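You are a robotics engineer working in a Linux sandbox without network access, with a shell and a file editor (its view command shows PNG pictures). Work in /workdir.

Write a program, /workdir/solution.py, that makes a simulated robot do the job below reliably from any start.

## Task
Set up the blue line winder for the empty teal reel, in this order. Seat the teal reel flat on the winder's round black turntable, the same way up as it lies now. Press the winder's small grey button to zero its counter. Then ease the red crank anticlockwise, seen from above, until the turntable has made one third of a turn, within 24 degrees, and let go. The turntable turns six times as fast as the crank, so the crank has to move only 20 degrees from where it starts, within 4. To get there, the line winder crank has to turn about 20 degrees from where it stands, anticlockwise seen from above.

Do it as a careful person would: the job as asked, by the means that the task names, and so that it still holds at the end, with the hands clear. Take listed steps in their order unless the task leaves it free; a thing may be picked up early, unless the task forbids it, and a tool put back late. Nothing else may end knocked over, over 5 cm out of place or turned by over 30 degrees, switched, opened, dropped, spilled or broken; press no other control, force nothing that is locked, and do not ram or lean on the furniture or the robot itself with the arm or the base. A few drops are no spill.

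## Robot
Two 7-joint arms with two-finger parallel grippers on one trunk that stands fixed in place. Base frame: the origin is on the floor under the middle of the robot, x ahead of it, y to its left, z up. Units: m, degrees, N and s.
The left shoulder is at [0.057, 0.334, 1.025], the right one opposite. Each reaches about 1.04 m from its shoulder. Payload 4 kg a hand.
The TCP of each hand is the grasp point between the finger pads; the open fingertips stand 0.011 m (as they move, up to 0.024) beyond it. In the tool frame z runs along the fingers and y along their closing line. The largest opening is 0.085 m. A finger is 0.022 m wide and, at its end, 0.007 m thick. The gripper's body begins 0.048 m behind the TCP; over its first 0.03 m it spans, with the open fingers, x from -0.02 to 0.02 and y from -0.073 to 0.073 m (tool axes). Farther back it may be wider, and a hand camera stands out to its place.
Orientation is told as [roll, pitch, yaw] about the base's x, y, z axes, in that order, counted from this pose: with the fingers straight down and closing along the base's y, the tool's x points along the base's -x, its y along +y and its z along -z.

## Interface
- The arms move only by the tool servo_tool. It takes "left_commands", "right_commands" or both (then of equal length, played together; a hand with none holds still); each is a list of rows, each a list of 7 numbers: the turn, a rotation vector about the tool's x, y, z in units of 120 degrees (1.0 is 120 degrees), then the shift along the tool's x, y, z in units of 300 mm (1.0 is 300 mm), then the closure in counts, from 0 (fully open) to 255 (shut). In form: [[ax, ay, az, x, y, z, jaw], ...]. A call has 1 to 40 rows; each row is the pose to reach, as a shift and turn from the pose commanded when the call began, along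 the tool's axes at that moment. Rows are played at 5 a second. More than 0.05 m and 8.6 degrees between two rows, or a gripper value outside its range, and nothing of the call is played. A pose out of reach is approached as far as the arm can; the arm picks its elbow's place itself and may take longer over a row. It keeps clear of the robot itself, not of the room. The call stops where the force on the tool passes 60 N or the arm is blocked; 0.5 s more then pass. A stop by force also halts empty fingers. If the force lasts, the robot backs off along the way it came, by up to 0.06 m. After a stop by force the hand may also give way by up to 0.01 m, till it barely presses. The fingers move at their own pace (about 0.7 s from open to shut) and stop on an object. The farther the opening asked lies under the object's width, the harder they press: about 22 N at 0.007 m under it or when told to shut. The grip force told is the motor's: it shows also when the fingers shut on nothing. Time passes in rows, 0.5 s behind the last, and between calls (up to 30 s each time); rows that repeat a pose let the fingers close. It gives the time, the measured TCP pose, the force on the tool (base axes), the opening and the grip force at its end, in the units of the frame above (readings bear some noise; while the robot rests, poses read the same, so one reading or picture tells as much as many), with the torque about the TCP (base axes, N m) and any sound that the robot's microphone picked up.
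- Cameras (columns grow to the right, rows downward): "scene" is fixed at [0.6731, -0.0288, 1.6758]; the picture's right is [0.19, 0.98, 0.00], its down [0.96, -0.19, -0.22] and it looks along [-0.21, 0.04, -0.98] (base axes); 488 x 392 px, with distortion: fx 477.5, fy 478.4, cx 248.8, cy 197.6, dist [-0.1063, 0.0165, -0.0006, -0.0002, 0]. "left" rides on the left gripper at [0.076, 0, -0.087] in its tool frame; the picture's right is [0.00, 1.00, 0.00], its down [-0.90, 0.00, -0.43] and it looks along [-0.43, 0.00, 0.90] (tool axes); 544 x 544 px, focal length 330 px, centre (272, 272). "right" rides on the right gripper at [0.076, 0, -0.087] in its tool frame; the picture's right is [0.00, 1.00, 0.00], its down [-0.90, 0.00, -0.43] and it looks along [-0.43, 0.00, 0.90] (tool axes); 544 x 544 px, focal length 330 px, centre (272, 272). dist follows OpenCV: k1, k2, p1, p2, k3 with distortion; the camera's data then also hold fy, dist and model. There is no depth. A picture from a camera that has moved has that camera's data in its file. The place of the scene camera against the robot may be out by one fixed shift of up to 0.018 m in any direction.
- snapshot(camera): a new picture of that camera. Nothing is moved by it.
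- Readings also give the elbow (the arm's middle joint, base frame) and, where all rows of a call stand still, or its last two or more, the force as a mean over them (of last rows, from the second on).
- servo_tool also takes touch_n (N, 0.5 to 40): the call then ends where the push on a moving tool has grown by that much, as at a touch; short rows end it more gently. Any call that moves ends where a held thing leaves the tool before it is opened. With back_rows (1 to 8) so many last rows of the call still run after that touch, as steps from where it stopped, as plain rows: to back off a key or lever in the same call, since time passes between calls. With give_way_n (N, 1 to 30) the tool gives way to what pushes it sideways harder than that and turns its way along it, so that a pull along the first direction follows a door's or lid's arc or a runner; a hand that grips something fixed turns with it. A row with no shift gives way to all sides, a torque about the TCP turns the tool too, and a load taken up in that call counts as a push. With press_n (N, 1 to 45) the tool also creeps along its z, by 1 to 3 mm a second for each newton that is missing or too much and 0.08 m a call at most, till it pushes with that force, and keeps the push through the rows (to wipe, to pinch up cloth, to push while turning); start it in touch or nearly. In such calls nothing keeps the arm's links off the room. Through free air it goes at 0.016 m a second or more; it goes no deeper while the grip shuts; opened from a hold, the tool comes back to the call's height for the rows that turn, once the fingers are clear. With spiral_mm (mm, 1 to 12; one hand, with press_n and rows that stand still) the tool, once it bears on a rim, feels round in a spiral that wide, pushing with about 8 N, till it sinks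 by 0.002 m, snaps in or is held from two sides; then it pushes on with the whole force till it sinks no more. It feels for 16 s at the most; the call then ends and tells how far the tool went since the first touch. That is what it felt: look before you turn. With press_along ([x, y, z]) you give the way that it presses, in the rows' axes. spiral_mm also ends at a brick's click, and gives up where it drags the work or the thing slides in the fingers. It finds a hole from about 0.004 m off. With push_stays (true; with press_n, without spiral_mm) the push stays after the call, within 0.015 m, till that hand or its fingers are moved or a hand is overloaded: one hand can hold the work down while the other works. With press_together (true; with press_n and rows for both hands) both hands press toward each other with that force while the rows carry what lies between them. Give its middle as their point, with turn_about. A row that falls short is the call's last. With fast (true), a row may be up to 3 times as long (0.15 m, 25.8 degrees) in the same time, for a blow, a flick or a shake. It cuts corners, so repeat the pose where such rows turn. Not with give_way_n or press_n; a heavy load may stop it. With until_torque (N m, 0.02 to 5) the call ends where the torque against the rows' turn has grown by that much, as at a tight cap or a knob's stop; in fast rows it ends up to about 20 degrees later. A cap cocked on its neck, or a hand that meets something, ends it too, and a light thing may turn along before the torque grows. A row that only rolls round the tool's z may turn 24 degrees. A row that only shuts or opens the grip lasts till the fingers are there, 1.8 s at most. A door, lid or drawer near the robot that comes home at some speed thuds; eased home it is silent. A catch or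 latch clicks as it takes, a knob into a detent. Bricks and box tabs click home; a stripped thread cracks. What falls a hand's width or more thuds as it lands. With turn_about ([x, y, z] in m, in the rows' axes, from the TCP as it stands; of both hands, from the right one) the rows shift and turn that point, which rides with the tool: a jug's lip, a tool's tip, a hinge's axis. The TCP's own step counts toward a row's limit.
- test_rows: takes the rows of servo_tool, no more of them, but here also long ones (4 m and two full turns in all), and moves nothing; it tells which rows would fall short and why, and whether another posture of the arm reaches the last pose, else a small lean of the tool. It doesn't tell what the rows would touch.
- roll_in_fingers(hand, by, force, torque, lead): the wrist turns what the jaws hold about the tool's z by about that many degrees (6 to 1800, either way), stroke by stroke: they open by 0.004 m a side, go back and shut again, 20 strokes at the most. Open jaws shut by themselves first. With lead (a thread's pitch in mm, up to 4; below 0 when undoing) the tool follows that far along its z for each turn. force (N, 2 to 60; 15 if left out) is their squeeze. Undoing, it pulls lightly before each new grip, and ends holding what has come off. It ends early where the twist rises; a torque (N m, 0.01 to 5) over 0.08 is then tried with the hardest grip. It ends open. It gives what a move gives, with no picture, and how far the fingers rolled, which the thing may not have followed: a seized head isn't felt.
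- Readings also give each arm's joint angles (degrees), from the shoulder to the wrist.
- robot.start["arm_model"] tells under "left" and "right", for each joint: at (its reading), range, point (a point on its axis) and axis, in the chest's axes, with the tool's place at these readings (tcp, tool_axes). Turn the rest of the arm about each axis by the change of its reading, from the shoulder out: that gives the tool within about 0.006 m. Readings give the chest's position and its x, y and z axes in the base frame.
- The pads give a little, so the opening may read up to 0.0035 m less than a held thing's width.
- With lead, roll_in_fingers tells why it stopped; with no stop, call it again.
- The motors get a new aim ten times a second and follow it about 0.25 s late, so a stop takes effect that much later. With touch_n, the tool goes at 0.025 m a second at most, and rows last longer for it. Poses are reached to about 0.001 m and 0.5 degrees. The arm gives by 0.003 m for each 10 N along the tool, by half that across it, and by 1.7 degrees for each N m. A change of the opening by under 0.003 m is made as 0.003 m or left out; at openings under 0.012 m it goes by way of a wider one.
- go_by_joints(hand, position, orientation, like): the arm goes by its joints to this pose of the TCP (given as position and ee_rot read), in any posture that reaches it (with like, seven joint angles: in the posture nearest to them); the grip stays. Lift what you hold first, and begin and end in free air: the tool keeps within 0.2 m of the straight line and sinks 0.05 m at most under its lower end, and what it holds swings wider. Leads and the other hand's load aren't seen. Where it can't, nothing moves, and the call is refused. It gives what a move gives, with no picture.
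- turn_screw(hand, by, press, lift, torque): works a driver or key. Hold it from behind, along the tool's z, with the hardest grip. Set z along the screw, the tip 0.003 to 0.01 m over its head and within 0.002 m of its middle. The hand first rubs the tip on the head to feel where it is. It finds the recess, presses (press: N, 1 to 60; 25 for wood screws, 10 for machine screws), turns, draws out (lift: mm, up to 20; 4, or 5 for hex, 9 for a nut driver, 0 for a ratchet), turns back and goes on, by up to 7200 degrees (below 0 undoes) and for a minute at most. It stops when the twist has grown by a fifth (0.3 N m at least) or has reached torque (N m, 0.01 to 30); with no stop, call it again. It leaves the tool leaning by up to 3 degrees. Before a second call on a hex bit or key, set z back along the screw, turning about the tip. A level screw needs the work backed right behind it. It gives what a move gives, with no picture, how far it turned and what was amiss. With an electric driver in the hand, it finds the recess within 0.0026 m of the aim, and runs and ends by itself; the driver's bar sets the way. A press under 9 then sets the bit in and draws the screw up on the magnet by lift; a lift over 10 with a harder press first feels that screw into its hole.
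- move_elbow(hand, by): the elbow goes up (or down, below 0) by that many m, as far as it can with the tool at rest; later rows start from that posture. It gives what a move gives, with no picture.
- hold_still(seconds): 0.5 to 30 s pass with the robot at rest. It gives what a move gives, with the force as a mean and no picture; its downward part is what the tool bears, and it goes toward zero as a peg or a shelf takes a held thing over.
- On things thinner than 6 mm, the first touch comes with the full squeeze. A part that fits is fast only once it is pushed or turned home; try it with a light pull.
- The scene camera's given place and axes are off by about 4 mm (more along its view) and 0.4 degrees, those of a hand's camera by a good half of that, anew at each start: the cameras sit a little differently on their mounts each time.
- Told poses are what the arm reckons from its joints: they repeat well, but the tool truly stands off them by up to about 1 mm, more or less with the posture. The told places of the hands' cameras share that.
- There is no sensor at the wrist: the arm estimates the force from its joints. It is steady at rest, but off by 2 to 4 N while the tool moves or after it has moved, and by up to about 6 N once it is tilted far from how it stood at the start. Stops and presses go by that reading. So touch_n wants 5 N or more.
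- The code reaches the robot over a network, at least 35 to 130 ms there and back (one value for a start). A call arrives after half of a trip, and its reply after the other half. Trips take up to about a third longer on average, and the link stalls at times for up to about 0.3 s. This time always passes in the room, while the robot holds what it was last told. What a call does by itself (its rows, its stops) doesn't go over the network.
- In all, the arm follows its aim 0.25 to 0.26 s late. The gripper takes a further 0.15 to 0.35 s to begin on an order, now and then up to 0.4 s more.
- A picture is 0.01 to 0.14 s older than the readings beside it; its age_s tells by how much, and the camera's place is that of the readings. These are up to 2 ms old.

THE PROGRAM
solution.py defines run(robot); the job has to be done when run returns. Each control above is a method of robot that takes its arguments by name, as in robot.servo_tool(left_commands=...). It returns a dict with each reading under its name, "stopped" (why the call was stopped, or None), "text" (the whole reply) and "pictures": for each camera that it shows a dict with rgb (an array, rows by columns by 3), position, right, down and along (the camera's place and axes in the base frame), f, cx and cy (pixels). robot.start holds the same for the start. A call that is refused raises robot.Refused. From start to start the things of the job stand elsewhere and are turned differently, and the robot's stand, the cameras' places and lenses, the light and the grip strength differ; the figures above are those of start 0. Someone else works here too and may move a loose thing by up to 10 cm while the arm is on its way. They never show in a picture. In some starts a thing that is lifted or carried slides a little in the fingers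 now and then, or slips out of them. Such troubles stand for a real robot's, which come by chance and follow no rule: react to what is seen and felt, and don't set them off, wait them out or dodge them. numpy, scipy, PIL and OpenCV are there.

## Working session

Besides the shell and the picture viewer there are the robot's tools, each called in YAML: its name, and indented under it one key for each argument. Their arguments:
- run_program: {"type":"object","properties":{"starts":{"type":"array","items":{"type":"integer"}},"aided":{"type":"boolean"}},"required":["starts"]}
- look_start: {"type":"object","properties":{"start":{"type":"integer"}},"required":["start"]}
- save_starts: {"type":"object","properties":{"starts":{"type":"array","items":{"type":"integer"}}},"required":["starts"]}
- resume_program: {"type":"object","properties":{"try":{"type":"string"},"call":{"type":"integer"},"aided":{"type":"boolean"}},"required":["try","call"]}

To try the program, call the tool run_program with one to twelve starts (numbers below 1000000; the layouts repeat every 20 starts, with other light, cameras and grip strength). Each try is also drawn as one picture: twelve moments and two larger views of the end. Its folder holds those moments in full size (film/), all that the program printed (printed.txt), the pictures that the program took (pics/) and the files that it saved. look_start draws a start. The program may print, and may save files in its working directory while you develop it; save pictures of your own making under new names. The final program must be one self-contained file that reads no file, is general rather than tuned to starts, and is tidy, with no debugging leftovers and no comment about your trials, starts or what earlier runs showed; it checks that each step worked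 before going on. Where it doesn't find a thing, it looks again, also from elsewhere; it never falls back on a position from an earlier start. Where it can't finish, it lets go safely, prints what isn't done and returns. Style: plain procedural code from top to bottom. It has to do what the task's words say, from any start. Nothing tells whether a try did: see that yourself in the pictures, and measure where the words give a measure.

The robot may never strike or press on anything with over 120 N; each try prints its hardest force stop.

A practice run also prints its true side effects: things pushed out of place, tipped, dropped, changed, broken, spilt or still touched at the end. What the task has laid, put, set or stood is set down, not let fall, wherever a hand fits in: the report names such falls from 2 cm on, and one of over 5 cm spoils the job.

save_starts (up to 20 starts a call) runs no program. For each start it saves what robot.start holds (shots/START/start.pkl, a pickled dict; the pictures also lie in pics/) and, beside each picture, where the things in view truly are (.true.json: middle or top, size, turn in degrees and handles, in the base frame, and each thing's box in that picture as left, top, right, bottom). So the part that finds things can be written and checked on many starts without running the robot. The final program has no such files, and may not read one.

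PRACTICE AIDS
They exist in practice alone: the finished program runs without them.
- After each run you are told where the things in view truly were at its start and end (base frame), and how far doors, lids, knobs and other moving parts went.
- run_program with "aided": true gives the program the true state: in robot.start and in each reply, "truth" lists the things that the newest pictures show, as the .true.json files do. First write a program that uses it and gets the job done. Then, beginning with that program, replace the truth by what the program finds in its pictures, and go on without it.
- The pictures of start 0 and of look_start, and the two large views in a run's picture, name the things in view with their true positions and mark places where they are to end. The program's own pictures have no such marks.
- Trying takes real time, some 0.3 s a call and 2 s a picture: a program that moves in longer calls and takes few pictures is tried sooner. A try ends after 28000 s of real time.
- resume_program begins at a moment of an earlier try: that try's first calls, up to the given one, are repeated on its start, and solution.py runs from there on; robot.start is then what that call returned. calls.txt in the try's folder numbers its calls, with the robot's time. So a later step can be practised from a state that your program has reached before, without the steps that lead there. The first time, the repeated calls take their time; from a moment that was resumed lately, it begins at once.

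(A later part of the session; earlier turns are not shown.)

View /workdir/view/scenes0.png

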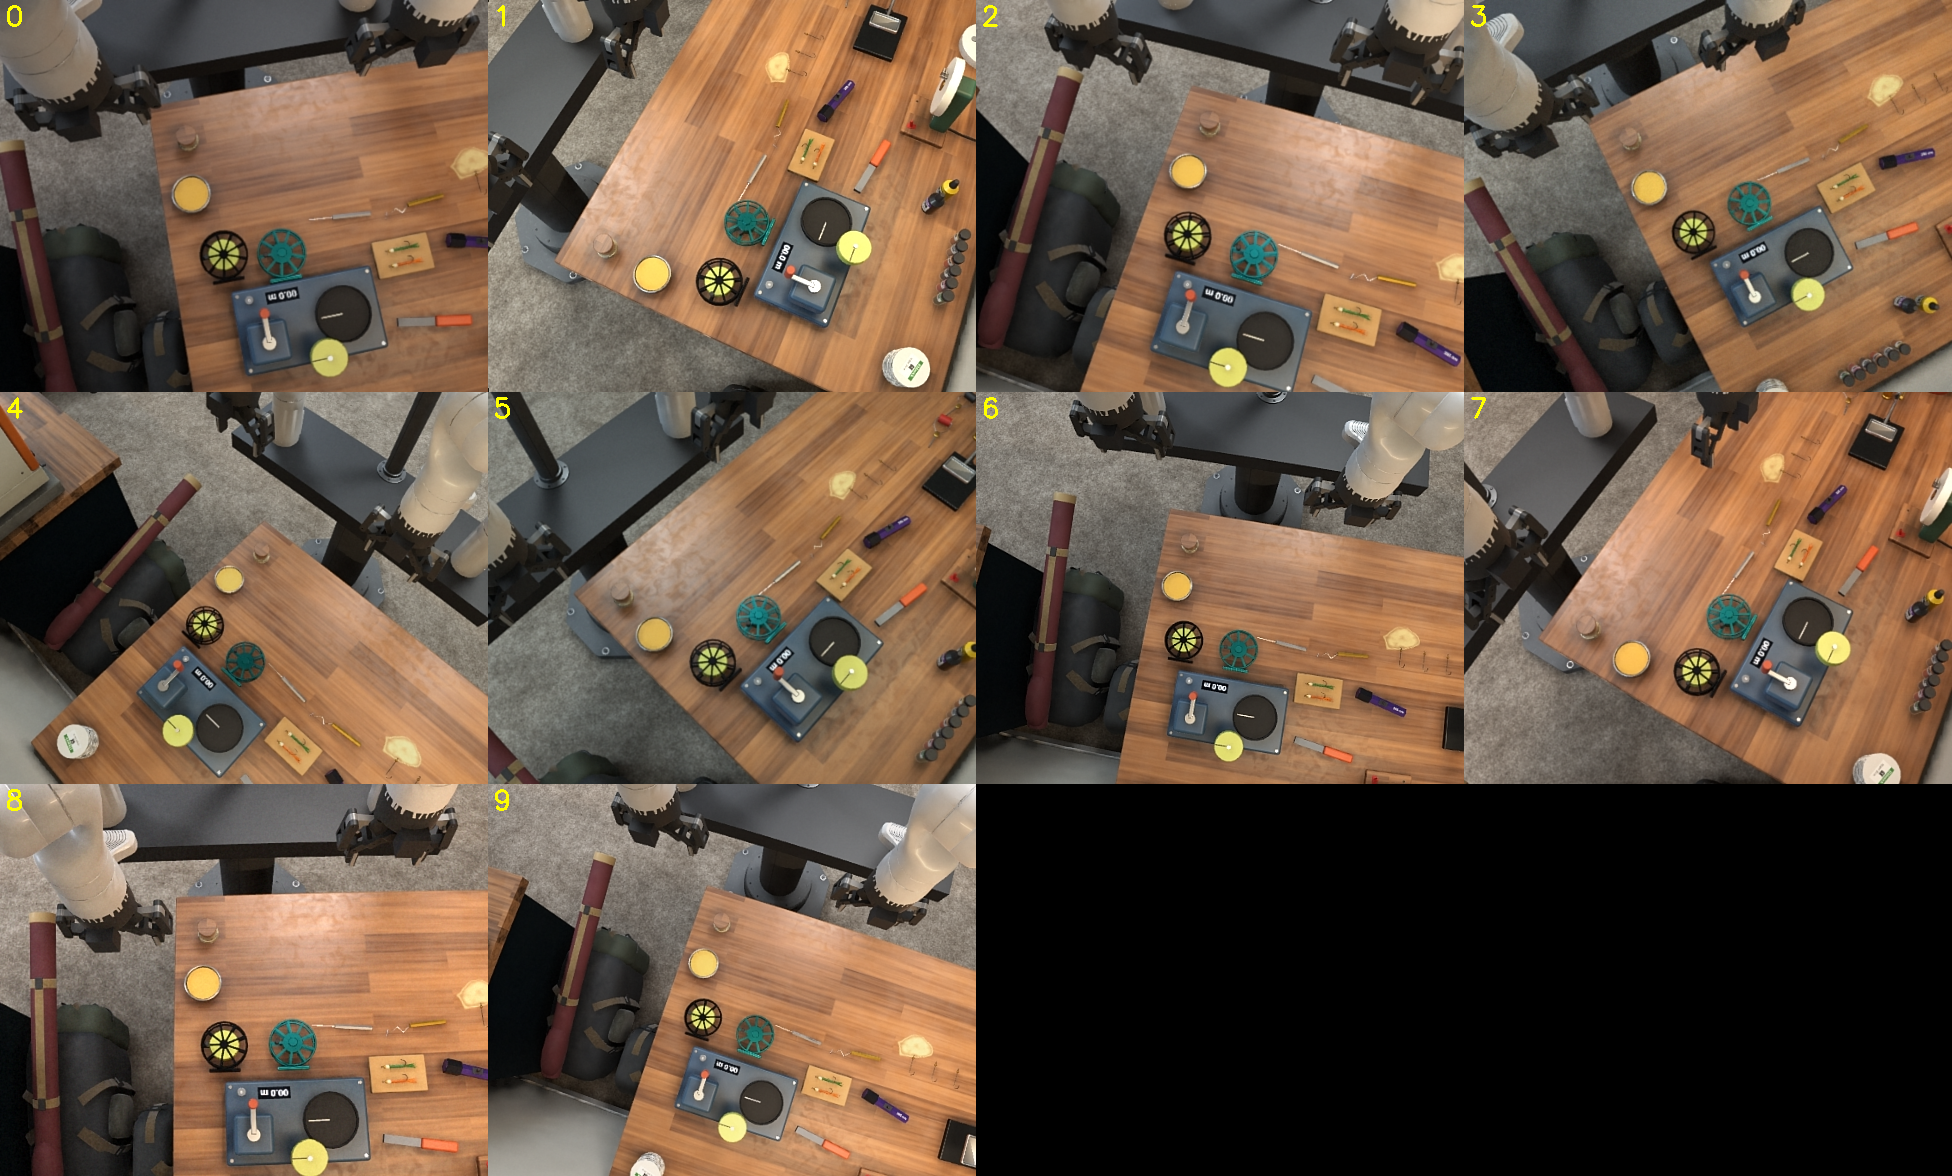

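View /workdir/view/scenes1.png

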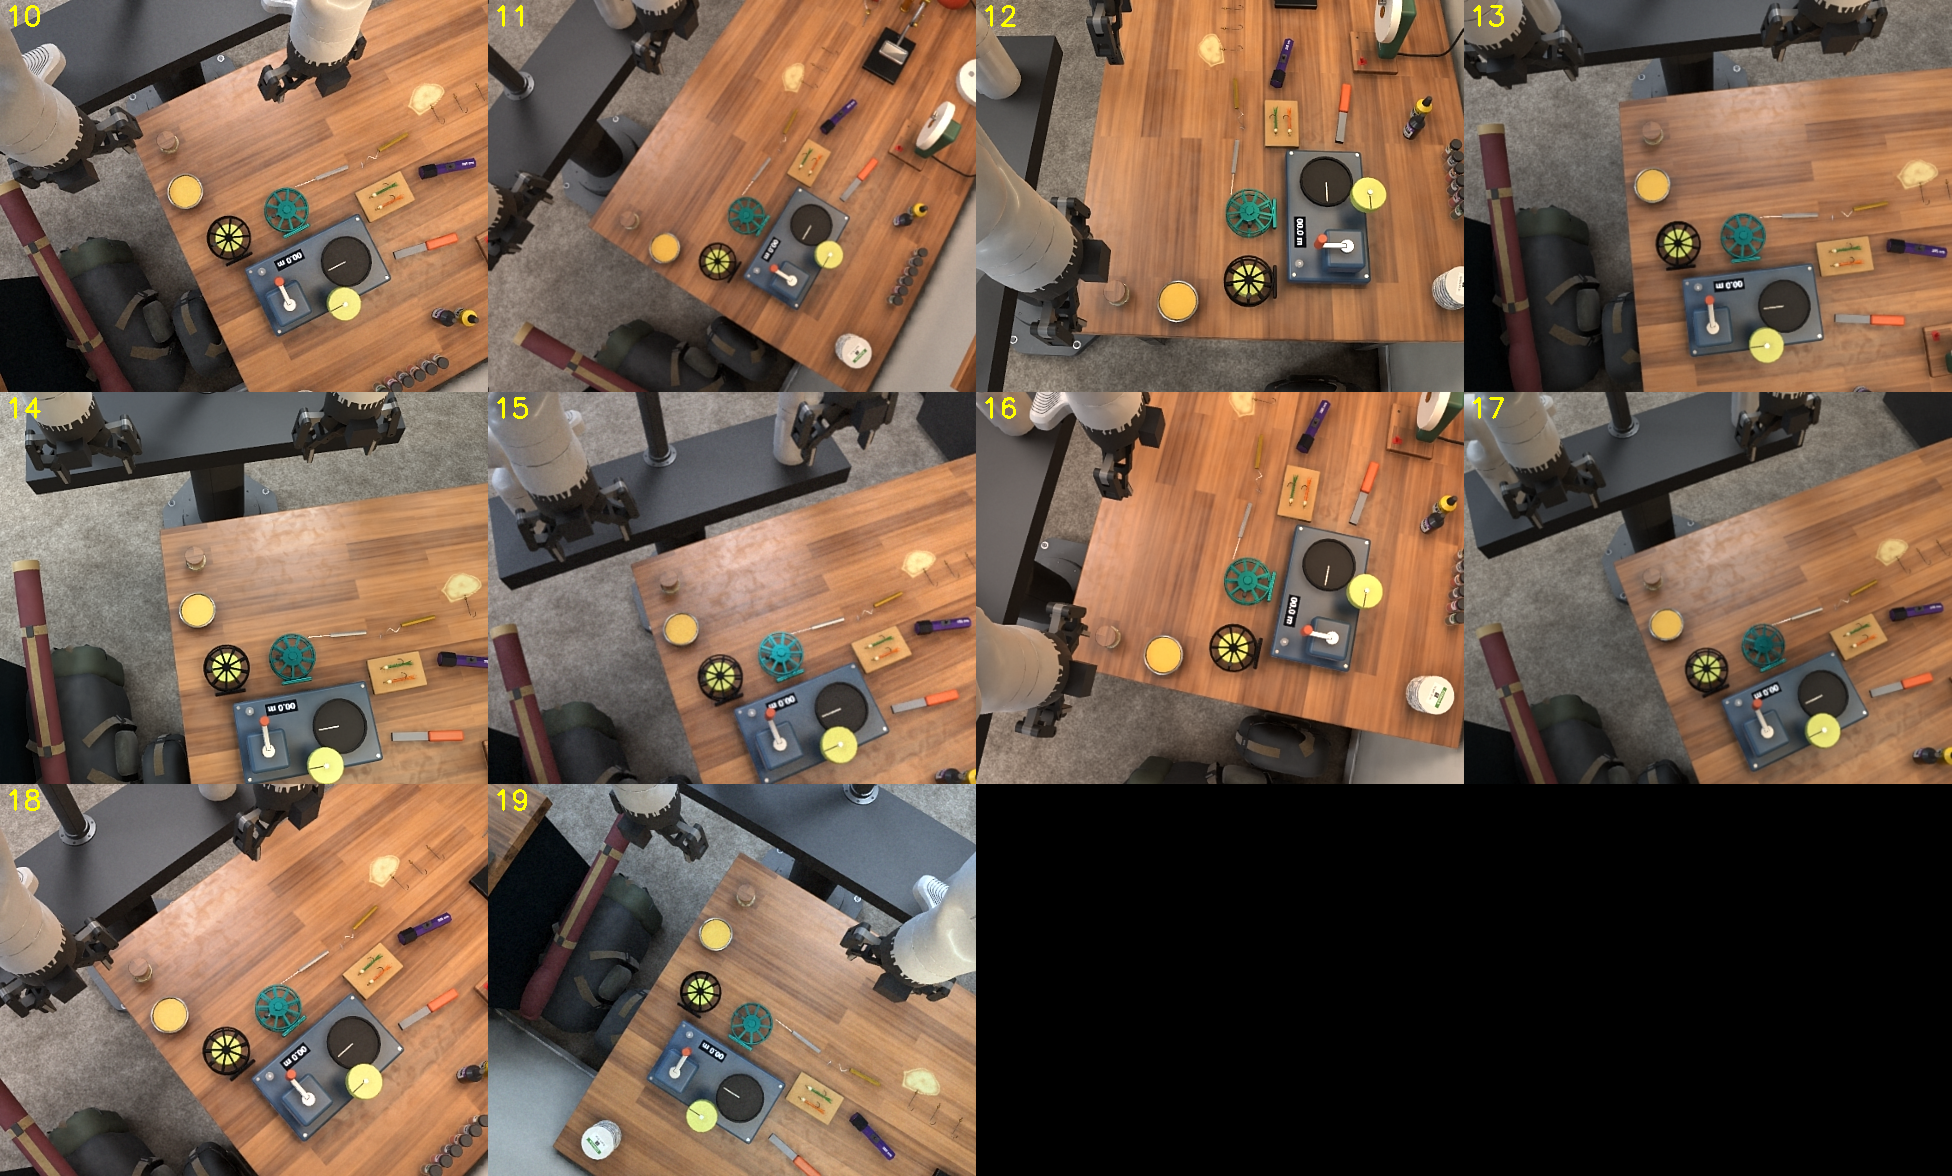

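```bash
cd /workdir; cat > lib0.py <<'E'
import numpy as np, cv2, pickle
from scipy.spatial.transform import Rotation as Rot
R0=np.diag([-1.,1.,-1.])
def rot_of(rpy): return Rot.from_euler('xyz',rpy,degrees=True).as_matrix()@R0
class S: pass
st=S()
def init(robot):
    st.robot=robot; st.last=robot.start
    st.cmd={h:(np.array(robot.start[h+'_position']),rot_of(robot.start[h+'_ee_rot'])) for h in('left','right')}
    st.jaw={'left':0,'right':0}; st.n=0
def move(h,p,R=None,jaw=None,step=0.04,astep=7.5,hold=0,**kw):
    p0,Ra=st.cmd[h]
    if R is None: R=Ra
    if p is None: p=p0
    if jaw is None: jaw=st.jaw[h]
    p=np.array(p,float)
    rv=Rot.from_matrix(Ra.T@R).as_rotvec(degrees=True); d=Ra.T@(p-p0)
    n=int(max(1,np.ceil(np.linalg.norm(d)/step),np.ceil(np.linalg.norm(rv)/astep)))
    rows=[list(map(float,np.r_[rv/120*(i/n),d/0.3*(i/n),jaw])) for i in range(1,n+1)]
    rows+=[rows[-1]]*hold
    r=st.robot.servo_tool(**{h+'_commands':rows},**kw)
    st.jaw[h]=jaw; st.last=r
    if r['stopped']:
        st.cmd[h]=(np.array(r[h+'_position']),rot_of(r[h+'_ee_rot']))
    else: st.cmd[h]=(p,R)
    print(h,'->',np.round(p,4),'got',r[h+'_position'],r[h+'_ee_rot'],'F',r[h+'_wrist_force'],'w',r[h+'_width'],r[h+'_grip_force'],'stop',r['stopped'],'pics',list(r.get('pictures',{})))
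    return r
def snap(c,name):
    r=st.robot.snapshot(camera=c)
    p=r['pictures'][c]
    pickle.dump({'pic':p,'truth':r.get('truth'),'r':{k:v for k,v in r.items() if k!='pictures'}},open(name+'.pkl','wb'))
    return r
E
cat lib0.py > solution.py; cat >> solution.py <<'E'
def run(robot):
    init(robot)
    T=robot.start['truth']
    print(T if not isinstance(T,dict) else T.keys())
    reel=np.array([0.628,0.07,0.783]); tt=np.array([0.77,0.13,0.794]); cr=np.array([0.76,-0.01,0.85])
    def view(h,target,dist,rpy,name):
        R=rot_of(rpy)
        along=R@np.array([-0.43,0,0.903]); cam=np.array(target)-dist*along
        p=cam-R@np.array([0.076,0,-0.087])
        r=move(h,p,R,hold=1)
        print(r['text'])
        snap(h,name)
    view('left',reel,0.20,[0,25,0],'reel_top')
    view('left',reel,0.18,[0,0,0],'reel_a')
    view('left',reel,0.20,[0,-30,0],'reel_b')
    view('left',reel,0.22,[0,-20,-60],'reel_c')
    view('left',tt+[0,0,0.02],0.26,[0,0,0],'tt_a')
    view('left',tt+[0,0,0.02],0.22,[0,-30,0],'tt_b')
    move('left',[0.45,0.3,1.1],rot_of([0,0,0]))
    view('right',cr,0.22,[0,0,0],'cr_a')
    view('right',cr,0.22,[0,-30,0],'cr_b')
    view('right',cr,0.22,[0,-30,60],'cr_c')
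E
```

```text
(no output)
```

run_program:
  starts: [8]
  aided: true

```text
start 8: the program ran to its end; ended at 24 s after 19 calls; force stops 0; side effects: none; picture: runs/002_start8/film.png
truly, at the start (base frame, m): fly reel middle [0.628, 0.07, 0.783], turned -90.0 degrees; winder cradle top [0.77, 0.13, 0.794], turned -90.0 degrees; line winder zero button middle [0.715, -0.03, 0.792], slid to -0.0 (shut 0.0, open 0.003); line winder crank middle [0.759, -0.01, 0.854], turned to 0.0 degrees (shut 0.0, open 360.0); line wax tin middle [0.5, -0.1, 0.77], turned -90.0 degrees; wax applicator middle [0.39, -0.09, 0.78], turned -90.0 degrees; fly reel middle [0.628, -0.06, 0.783], turned -90.0 degrees; dubbing pick middle [0.594, 0.17, 0.764], turned -95.0 degrees; whip finisher middle [0.603, 0.317, 0.764], turned -86.0 degrees; resin head fly middle [0.674, 0.268, 0.775], turned -90.0 degrees; cork pad middle [0.69, 0.27, 0.766], turned -90.0 degrees; resin head fly middle [0.702, 0.268, 0.775], turned -90.0 degrees
truly, at the end (base frame, m): fly reel middle [0.628, 0.07, 0.783], turned -90.0 degrees; winder cradle top [0.77, 0.13, 0.794], turned -90.0 degrees; line winder zero button middle [0.715, -0.03, 0.792], slid to -0.0 (shut 0.0, open 0.003); line winder crank middle [0.759, -0.01, 0.854], turned to 0.0 degrees (shut 0.0, open 360.0); fly reel middle [0.628, -0.06, 0.783], turned -90.0 degrees; line wax tin middle [0.5, -0.1, 0.77], turned -90.0 degrees; line winder supply spool middle [0.83, 0.08, 0.854], turned to 0.0 degrees (shut 0.0, open 360.0); line winder cradle middle [0.77, 0.13, 0.794], turned to 0.0 degrees (shut 0.0, open 360.0); wax applicator middle [0.39, -0.09, 0.78], turned -90.0 degrees; tippet spool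 middle [1.0, -0.07, 0.815], turned -106.0 degrees; dubbing pick middle [0.594, 0.17, 0.764], turned -95.0 degrees; tippet spool middle [1.0, -0.07, 0.805], turned -98.0 degrees; tippet spool middle [1.0, -0.07, 0.795], turned -80.0 degrees; tippet spool middle [1.0, -0.07, 0.785], turned -74.0 degrees; tippet spool middle [1.0, -0.07, 0.775], turned -101.0 degrees; tippet spool middle [1.0, -0.07, 0.765], turned -78.0 degrees
truly, parts that move: line winder zero button slides from 0 (shut) to 3 (open) mm: -0 at the start, -0 to -0 on the way, -0 at the end; line winder crank turns from 0 (shut) to 360 (open) degrees: 0 at the start, 0 to 0 on the way, 0 at the end; line winder cradle turns from 0 (shut) to 360 (open) degrees: 0 at the start, 0 to 0 on the way, 0 at the end; line winder supply spool turns from 0 (shut) to 360 (open) degrees: 0 at the start, 0 to 0 on the way, 0 at the end; ultraviolet torch switch turns from -18 (shut) to 18 (open) degrees: -18 at the start, -18 to -18 on the way, -18 at the end
.1, 0.0]
right_wrist_force: [-0.1, -1.2, -0.3]
right_wrist_torque: [0.12, -0.33, 0.01]
right_width: 0.0853
right_grip_force: 0.0
right_joint angles: [23.8, 69.0, -35.6, 1.1, 35.3, 109.9, 155.5]
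right_elbow: [0.4211, -0.1781, 1.1792]
right hand out of reach, approached as far as the arm can: row 7 (row 7: joint 4 at its end (1 is at the shoulder); short by 0.033 m and 0.0 degrees)
right joints allow a turn about the tool's z of: [330.0, -20.0]
chest position: [0.0, -0.0001, 1.0247]
chest axes: [[1.0, 0.0, 0.0], [0.0, 1.0, 0.0], [0.0, 0.0, 1.0]]
right -> [ 0.6881 -0.01    0.9374] got [0.6337, -0.0504, 0.9571] [0.2, -30.2, -0.2] F [-0.5, -0.2, 0.6] w 0.0853 0.0 stop None pics []
time_s: 21.4
left_position: [0.3949, 0.3186, 1.1205]
left_ee_rot: [0.0, -4.1, 0.0]
left_wrist_force: [-1.5, 0.1, -1.2]
left_wrist_torque: [0.03, -0.22, -0.1]
left_width: 0.0853
left_grip_force: 0.2
left_joint angles: [-71.0, 19.1, -96.1, 91.6, 20.7, 86.8, 154.7]
left_elbow: [0.0913, 0.459, 1.4241]
right_position: [0.6337, -0.0504, 0.9571]
right_ee_rot: [0.2, -30.2, -0.2]
right_wrist_force: [-0.5, -0.2, 0.6]
right_wrist_torque: [0.14, -0.33, 0.01]
right_width: 0.0853
right_grip_force: 0.0
right_joint angles: [16.6, 36.2, -28.3, 85.6, 49.7, 46.3, 112.5]
right_elbow: [0.2981, -0.2662, 1.3663]
right joints allow a turn about the tool's z of: [360.0, -70.0]
chest position: [0.0, -0.0001, 1.0247]
chest axes: [[1.0, 0.0, 0.0], [0.0, 1.0, 0.0], [0.0, 0.0, 1.0]]
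right -> [ 0.724  -0.0723  0.9374] got [0.6681, -0.1094, 0.9567] [-0.4, -30.3, 55.9] F [-0.3, -0.8, -0.8] w 0.0853 0.1 stop None pics []
time_s: 24.3
left_position: [0.3951, 0.3185, 1.1204]
left_ee_rot: [0.0, -4.1, 0.0]
left_wrist_force: [0.0, 0.4, -2.2]
left_wrist_torque: [-0.13, 0.07, 0.02]
left_width: 0.0853
left_grip_force: 0.0
left_joint angles: [-71.0, 19.1, -96.1, 91.6, 20.8, 86.7, 154.7]
left_elbow: [0.0913, 0.459, 1.4241]
right_position: [0.6681, -0.1094, 0.9567]
right_ee_rot: [-0.4, -30.3, 55.9]
right_wrist_force: [-0.3, -0.8, -0.8]
right_wrist_torque: [0.11, -0.41, 0.06]
right_width: 0.0853
right_grip_force: 0.1
right_joint angles: [-22.0, 78.1, -107.1, 79.4, 83.8, 78.5, 175.2]
right_elbow: [0.436, -0.4959, 1.1169]
right hand out of reach, approached as far as the arm can: row 9 (row 9: joint 7 at its end (1 is at the shoulder); short by 0.005 m and 4.0 degrees)
right joints allow a turn about the tool's z of: [360.0, 0.0]
chest position: [0.0, -0.0001, 1.0247]
chest axes: [[1.0, 0.0, 0.0], [0.0, 1.0, 0.0], [0.0, 0.0, 1.0]]
```

```bash
cd /workdir; ls runs/002_start8 runs/002_start8/pics; cat runs/002_start8/calls.txt; grep -E '^(left|right) ->|out of reach' runs/002_start8/printed.txt
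```

```text
runs/002_start8:
calls.txt
cr_a.pkl
cr_b.pkl
cr_c.pkl
film
film.png
pics
printed.txt
reel_a.pkl
reel_b.pkl
reel_c.pkl
reel_top.pkl
solution.py
tt_a.pkl
tt_b.pkl

runs/002_start8/pics:
000_left.json
000_left.png
000_right.json
000_right.png
000_scene.json
000_scene.png
002_left.json
002_left.png
004_left.json
004_left.png
007_left.json
007_left.png
009_left.json
009_left.png
012_left.json
012_left.png
014_left.json
014_left.png
018_right.json
018_right.png
020_right.json
020_right.png
023_right.json
023_right.png
1 2.8 s servo_tool
2 2.8 s snapshot
3 4.8 s servo_tool
4 4.8 s snapshot
5 6.7 s servo_tool
6 6.7 s snapshot
7 9.4 s servo_tool
8 9.4 s snapshot
9 12.0 s servo_tool
10 12.0 s snapshot
11 13.9 s servo_tool
12 13.9 s snapshot
13 16.5 s servo_tool
14 19.0 s servo_tool
15 19.0 s snapshot
16 21.4 s servo_tool
17 21.4 s snapshot
18 24.3 s servo_tool
19 24.4 s snapshot
left -> [0.6585 0.07   0.8721] got [0.6199, 0.0886, 0.9083] [-0.1, 20.9, 0.0] F [0.1, 1.8, 1.1] w 0.0853 0.1 stop None pics []
left hand out of reach, approached as far as the arm can: row 8 (row 8: joint 6 at its end (1 is at the shoulder); short by 0.018 m and 1.0 degrees)
left -> [0.6266 0.07   0.8585] got [0.5889, 0.0881, 0.8938] [-0.2, -4.3, 0.0] F [-0.5, 0.3, -0.5] w 0.0853 0.2 stop None pics []
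left -> [0.5725 0.07   0.8591] got [0.5346, 0.0883, 0.8895] [0.2, -34.0, -0.2] F [1.4, 0.2, -0.5] w 0.0853 0.1 stop None pics []
left -> [0.6002 0.1182 0.8816] got [0.561, 0.1367, 0.9147] [3.8, -22.1, -61.3] F [-1.5, -1.4, -0.3] w 0.0853 0.0 stop None pics []
left -> [0.7342 0.13   0.9618] got [0.6886, 0.1487, 1.0035] [-0.1, -4.1, 0.0] F [0.4, -0.6, 1.0] w 0.0853 0.0 stop None pics []
left -> [0.6981 0.13   0.9014] got [0.6565, 0.1482, 0.9408] [0.0, -34.4, 0.0] F [-0.5, 1.1, 0.4] w 0.0853 0.1 stop None pics []
left -> [0.45 0.3  1.1 ] got [0.3954, 0.3177, 1.1206] [-0.1, -4.5, 0.0] F [0.4, 0.7, -0.2] w 0.0853 0.1 stop None pics []
right -> [ 0.7414 -0.01    0.9617] got [0.687, -0.051, 0.9807] [0.1, -0.1, 0.0] F [-0.1, -1.2, -0.3] w 0.0853 0.0 stop None pics []
right hand out of reach, approached as far as the arm can: row 7 (row 7: joint 4 at its end (1 is at the shoulder); short by 0.033 m and 0.0 degrees)
right -> [ 0.6881 -0.01    0.9374] got [0.6337, -0.0504, 0.9571] [0.2, -30.2, -0.2] F [-0.5, -0.2, 0.6] w 0.0853 0.0 stop None pics []
right -> [ 0.724  -0.0723  0.9374] got [0.6681, -0.1094, 0.9567] [-0.4, -30.3, 55.9] F [-0.3, -0.8, -0.8] w 0.0853 0.1 stop None pics []
right hand out of reach, approached as far as the arm can: row 9 (row 9: joint 7 at its end (1 is at the shoulder); short by 0.005 m and 4.0 degrees)
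```

View /workdir/runs/002_start8/film.png

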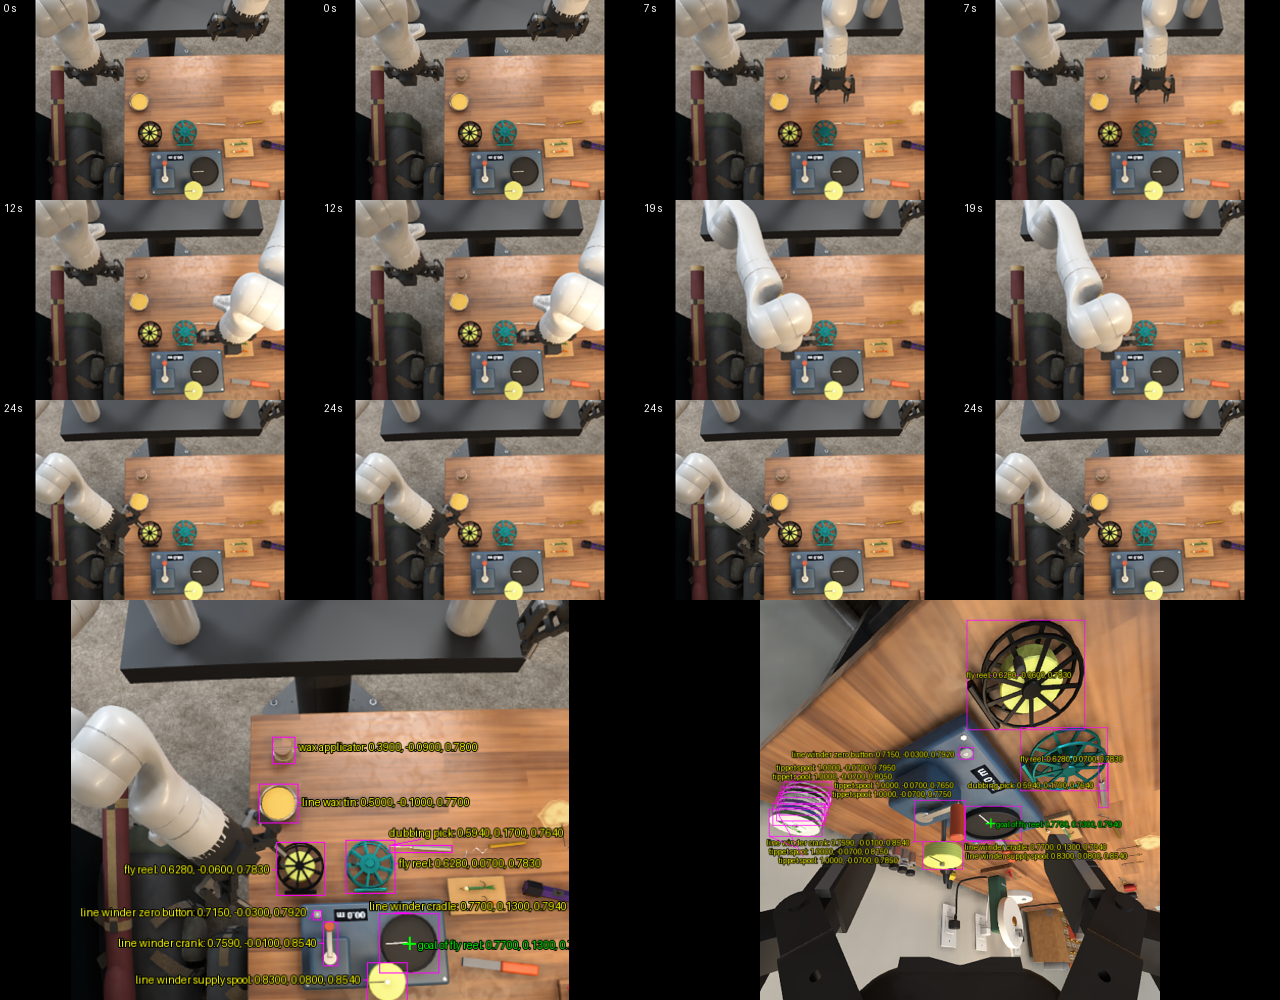

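```bash
cd /workdir; python3 -c "
import pickle,cv2,numpy as np
ims=[pickle.load(open(f'runs/002_start8/{n}.pkl','rb'))['pic']['rgb'][:,:,::-1] for n in ['reel_top','reel_a','reel_b','reel_c','tt_a','tt_b','cr_a','cr_b','cr_c']]
cv2.imwrite('view/m.png',np.vstack([np.hstack(ims[i*3:i*3+3]) for i in range(3)]))
"
```

```text
(no output)
```

View /workdir/view/m.png

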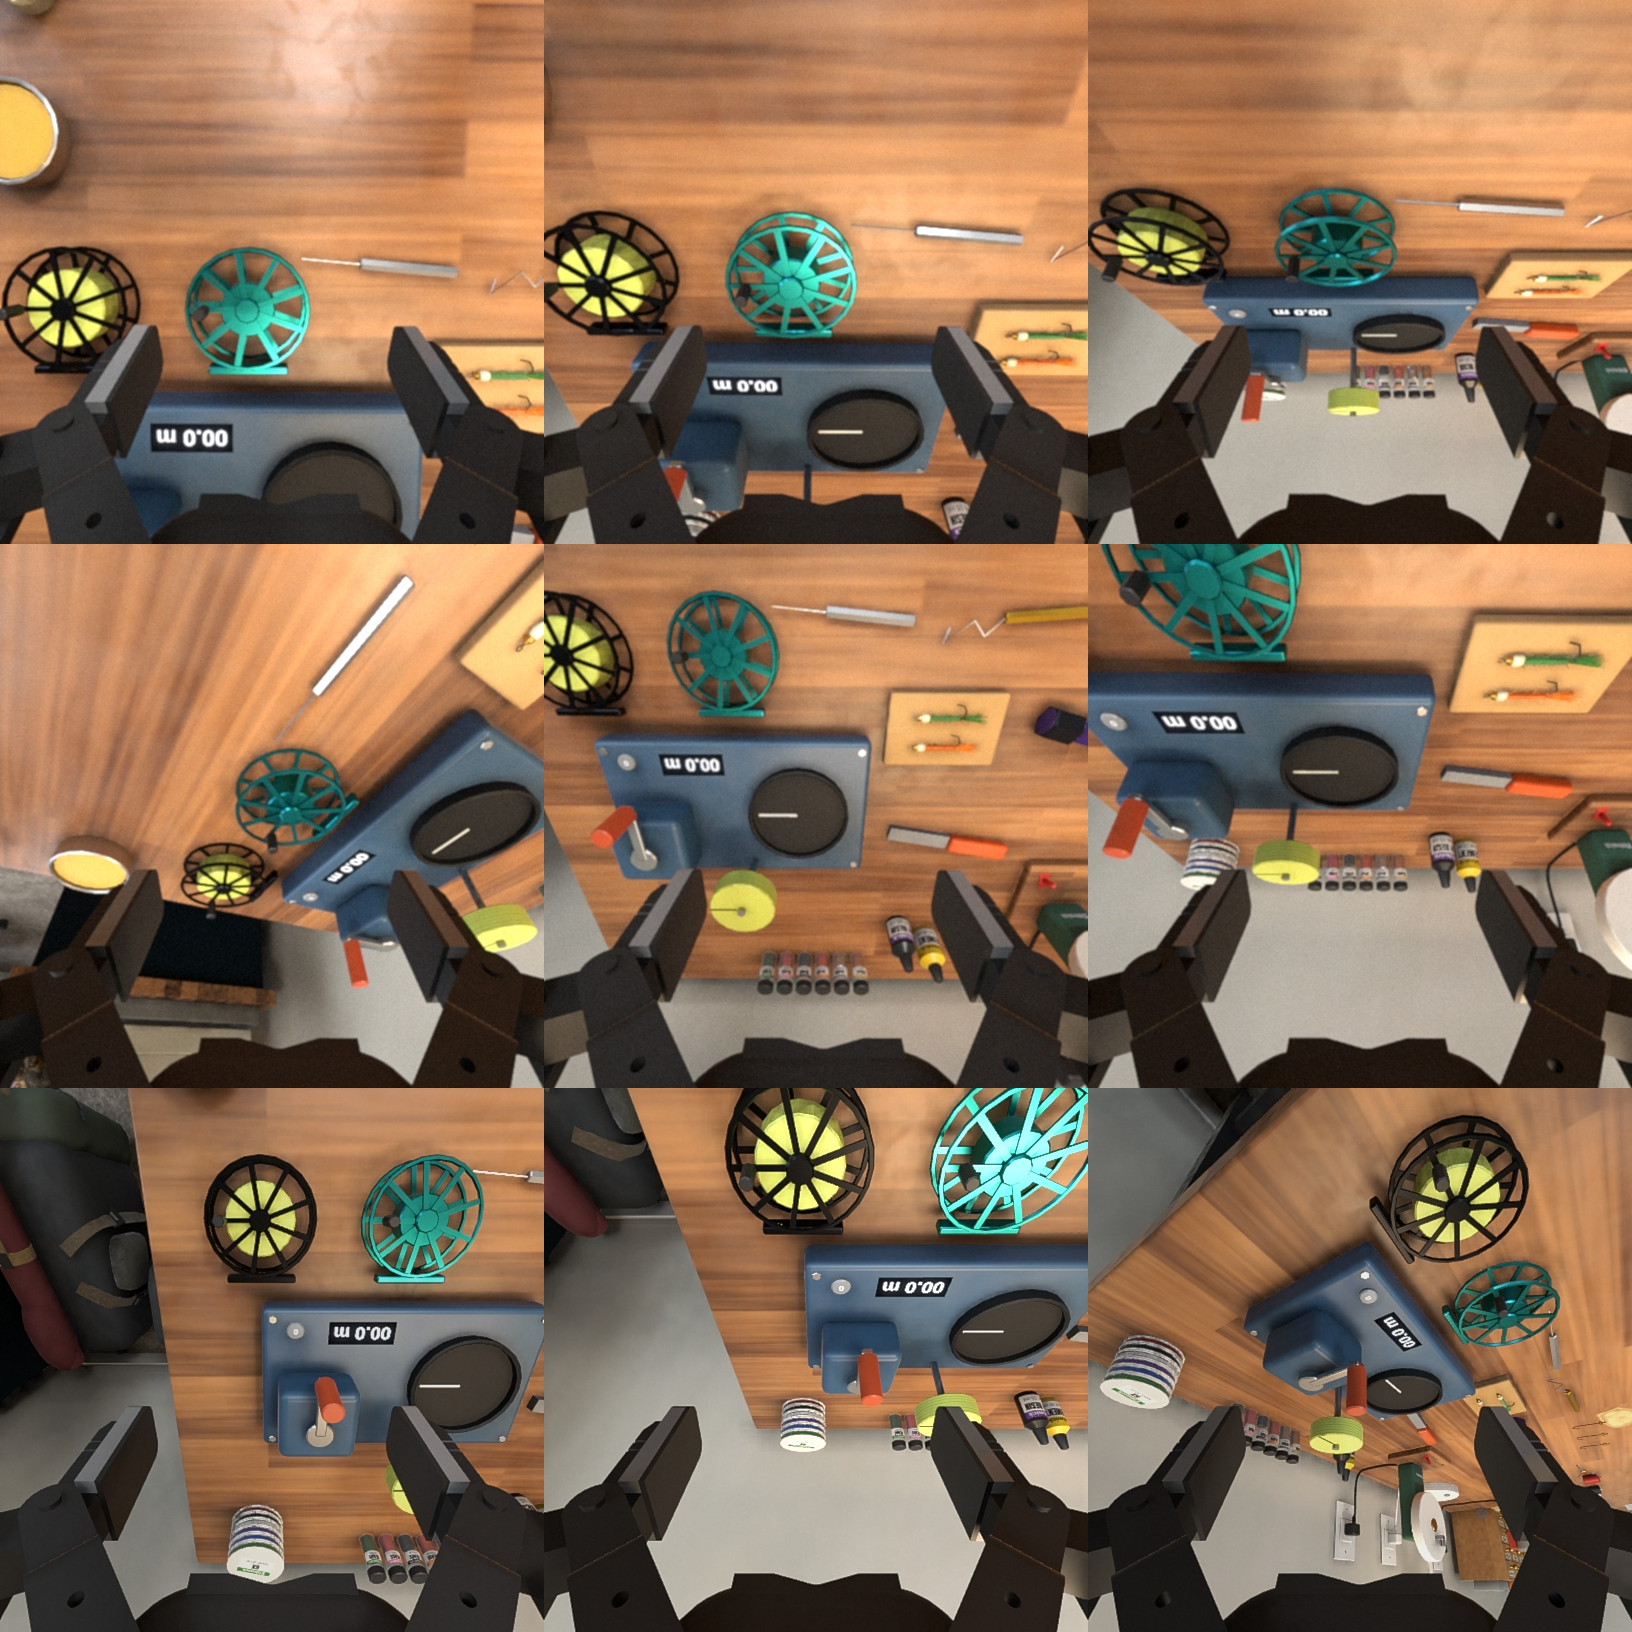

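```bash
cd /workdir; python3 -c "
import pickle,cv2,numpy as np
def L(n): return pickle.load(open(f'runs/002_start8/{n}.pkl','rb'))['pic']['rgb'][:,:,::-1]
def crop(n,x,y,s=90): return cv2.resize(L(n)[y-s:y+s,x-s:x+s],(720,720),interpolation=cv2.INTER_CUBIC)
ims=[crop('reel_top',248,310),crop('reel_a',248,275),crop('reel_b',248,240),crop('reel_c',295,255),crop('cr_a',420,130),crop('tt_b',250,222)]
cv2.imwrite('view/m.png',np.vstack([np.hstack(ims[i*3:i*3+3]) for i in range(2)]))
"
```

```text
(no output)
```

View /workdir/view/m.png

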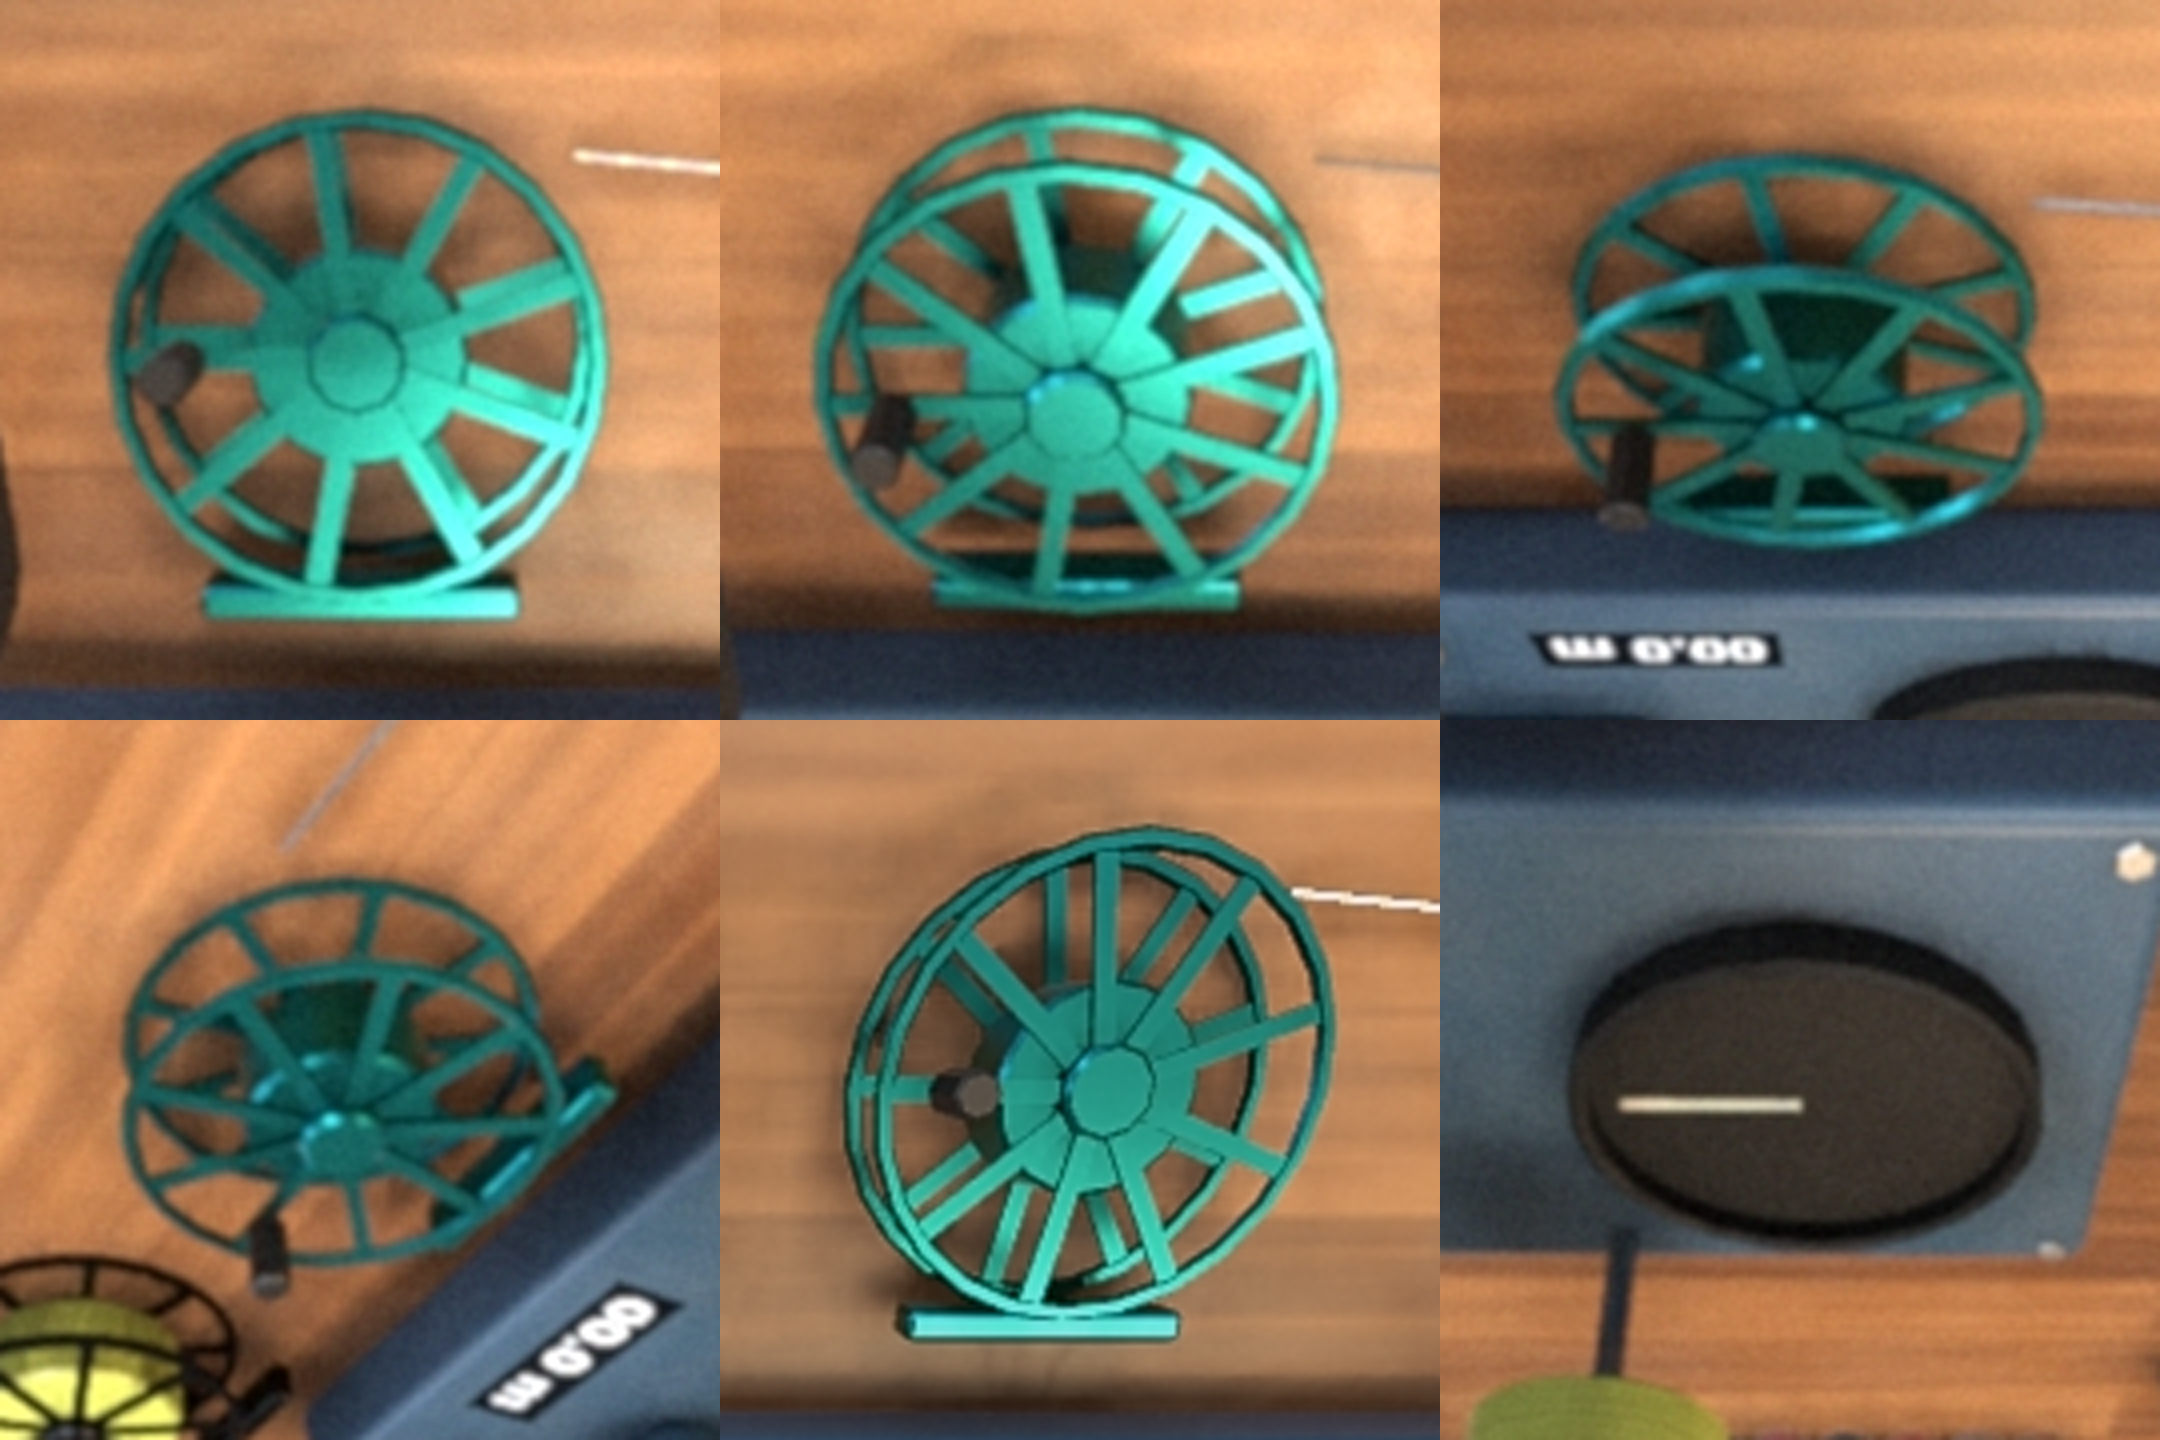

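```bash
cd /workdir; cat > lib0.py <<'E'
import numpy as np, cv2, pickle
from scipy.spatial.transform import Rotation as Rot
R0=np.diag([-1.,1.,-1.])
def rot_of(rpy): return Rot.from_euler('xyz',rpy,degrees=True).as_matrix()@R0
def Rz(a): return Rot.from_euler('z',a,degrees=True).as_matrix()
def Ry(a): return Rot.from_euler('y',a,degrees=True).as_matrix()
def lean(az,tilt=30,roll=180): return Rz(az)@Ry(-tilt)@R0@Rz(roll)
class S: pass
st=S()
def init(robot):
    st.robot=robot; st.last=robot.start
    st.jaw={h:int(np.clip(round(255*(1-robot.start[h+'_width']/0.085)),0,255)) for h in ('left','right')}
def pose(h): return np.array(st.last[h+'_position']),rot_of(st.last[h+'_ee_rot'])
def rep(h,r,tag=''):
    ex=[l for l in r['text'].split('\n') if not l.startswith(('left_','right_','chest','time_s')) and 'joints allow' not in l]
    print(f"t={r['time_s']}",tag,h,r[h+'_position'],r[h+'_ee_rot'],'F',r[h+'_wrist_force'],'T',r[h+'_wrist_torque'],'w',r[h+'_width'],r[h+'_grip_force'],'q',r[h+'_joint angles'],'stop',r['stopped'],ex)
def move(h,p,R=None,jaw=None,step=0.04,astep=7.5,hold=0,**kw):
    p0,Ra=pose(h)
    if R is None: R=Ra
    if p is None: p=p0
    if jaw is None: jaw=st.jaw[h]
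    p=np.array(p,float)
    rv=Rot.from_matrix(Ra.T@R).as_rotvec(degrees=True); d=Ra.T@(p-p0)
    n=int(max(1,np.ceil(np.linalg.norm(d)/step),np.ceil(np.linalg.norm(rv)/astep)))
    rows=[list(map(float,np.r_[rv/120*(i/n),d/0.3*(i/n),jaw])) for i in range(1,n+1)]
    rows+=[rows[-1]]*hold
    r=st.robot.servo_tool(**{h+'_commands':rows},**kw)
    st.jaw[h]=jaw; st.last=r
    rep(h,r,str(np.round(p,4)))
    return r
def rel(h,d,**kw): return move(h,pose(h)[0]+d,**kw)
def flip(h):
    s=-1 if h=='left' else 1
    rows=[[0,0,s*20*i/120,0,0,0,st.jaw[h]] for i in range(1,10)]
    st.last=st.robot.servo_tool(**{h+'_commands':rows}); rep(h,st.last,'flip')
def snap(c,name):
    r=st.robot.snapshot(camera=c)
    p=r['pictures'][c]
    pickle.dump({'pic':p,'truth':r.get('truth'),'r':{k:v for k,v in r.items() if k!='pictures'}},open(name+'.pkl','wb'))
    return r
def view(h,target,dist,R,name):
    along=R@np.array([-0.43,0,0.903]); cam=np.array(target)-dist*along
    p=cam-R@np.array([0.076,0,-0.087])
    move(h,p,R,hold=2)
    snap(h,name)
def tr(r):
    for t in r.get('truth') or []:
        if 'reel' in t['name'] or 'winder' in t['name']: print('    ',{k:v for k,v in t.items() if k in('name','centre','top','yaw','tilt','now','foot_top_z')})
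E
cat lib0.py > solution.py; cat >> solution.py <<'E'
def run(robot):
    init(robot)
    print(type(robot.start['truth']))
    reel=np.array([0.575,0.07,0.79]); tt=np.array([0.72,0.13,0.794]); cr=np.array([0.71,-0.01,0.85]); bt=np.array([0.665,-0.03,0.794])
    h='left'
    flip(h)
    view(h,[0.66,0.05,0.79],0.36,lean(0),'over')
    view(h,reel,0.18,lean(0),'r0')
    view(h,reel,0.16,lean(0,55),'r1')
    view(h,reel,0.16,lean(0,5),'r2')
    view(h,reel,0.16,lean(-60,60),'r3')
    view(h,reel,0.16,lean(-60,20),'r4')
    view(h,tt,0.22,lean(0),'t0')
    view(h,tt,0.19,lean(-30,30),'t1')
    view(h,tt,0.20,lean(-60,65),'t2')
    view(h,tt,0.20,lean(0,65),'t3')
    move(h,[0.55,0.1,1.0],lean(-20),jaw=255,hold=4)
    snap(h,'closed')
    move('right',[0.5,-0.16,1.05],lean(75,55,0),hold=2)
    snap('right','hand0')
    move('right',[0.45,-0.2,1.1],lean(0,0,0),hold=2)
    move(h,[0.45,0.3,1.1],lean(0),jaw=0)
    h='right'
    flip(h)
    view(h,cr,0.20,lean(0),'c0')
    view(h,cr,0.19,lean(25),'c1')
    view(h,cr,0.19,lean(25,65),'c2')
    view(h,cr,0.19,lean(70,65),'c3')
    view(h,bt,0.19,lean(25,45),'b0')
E
```

```text
(no output)
```

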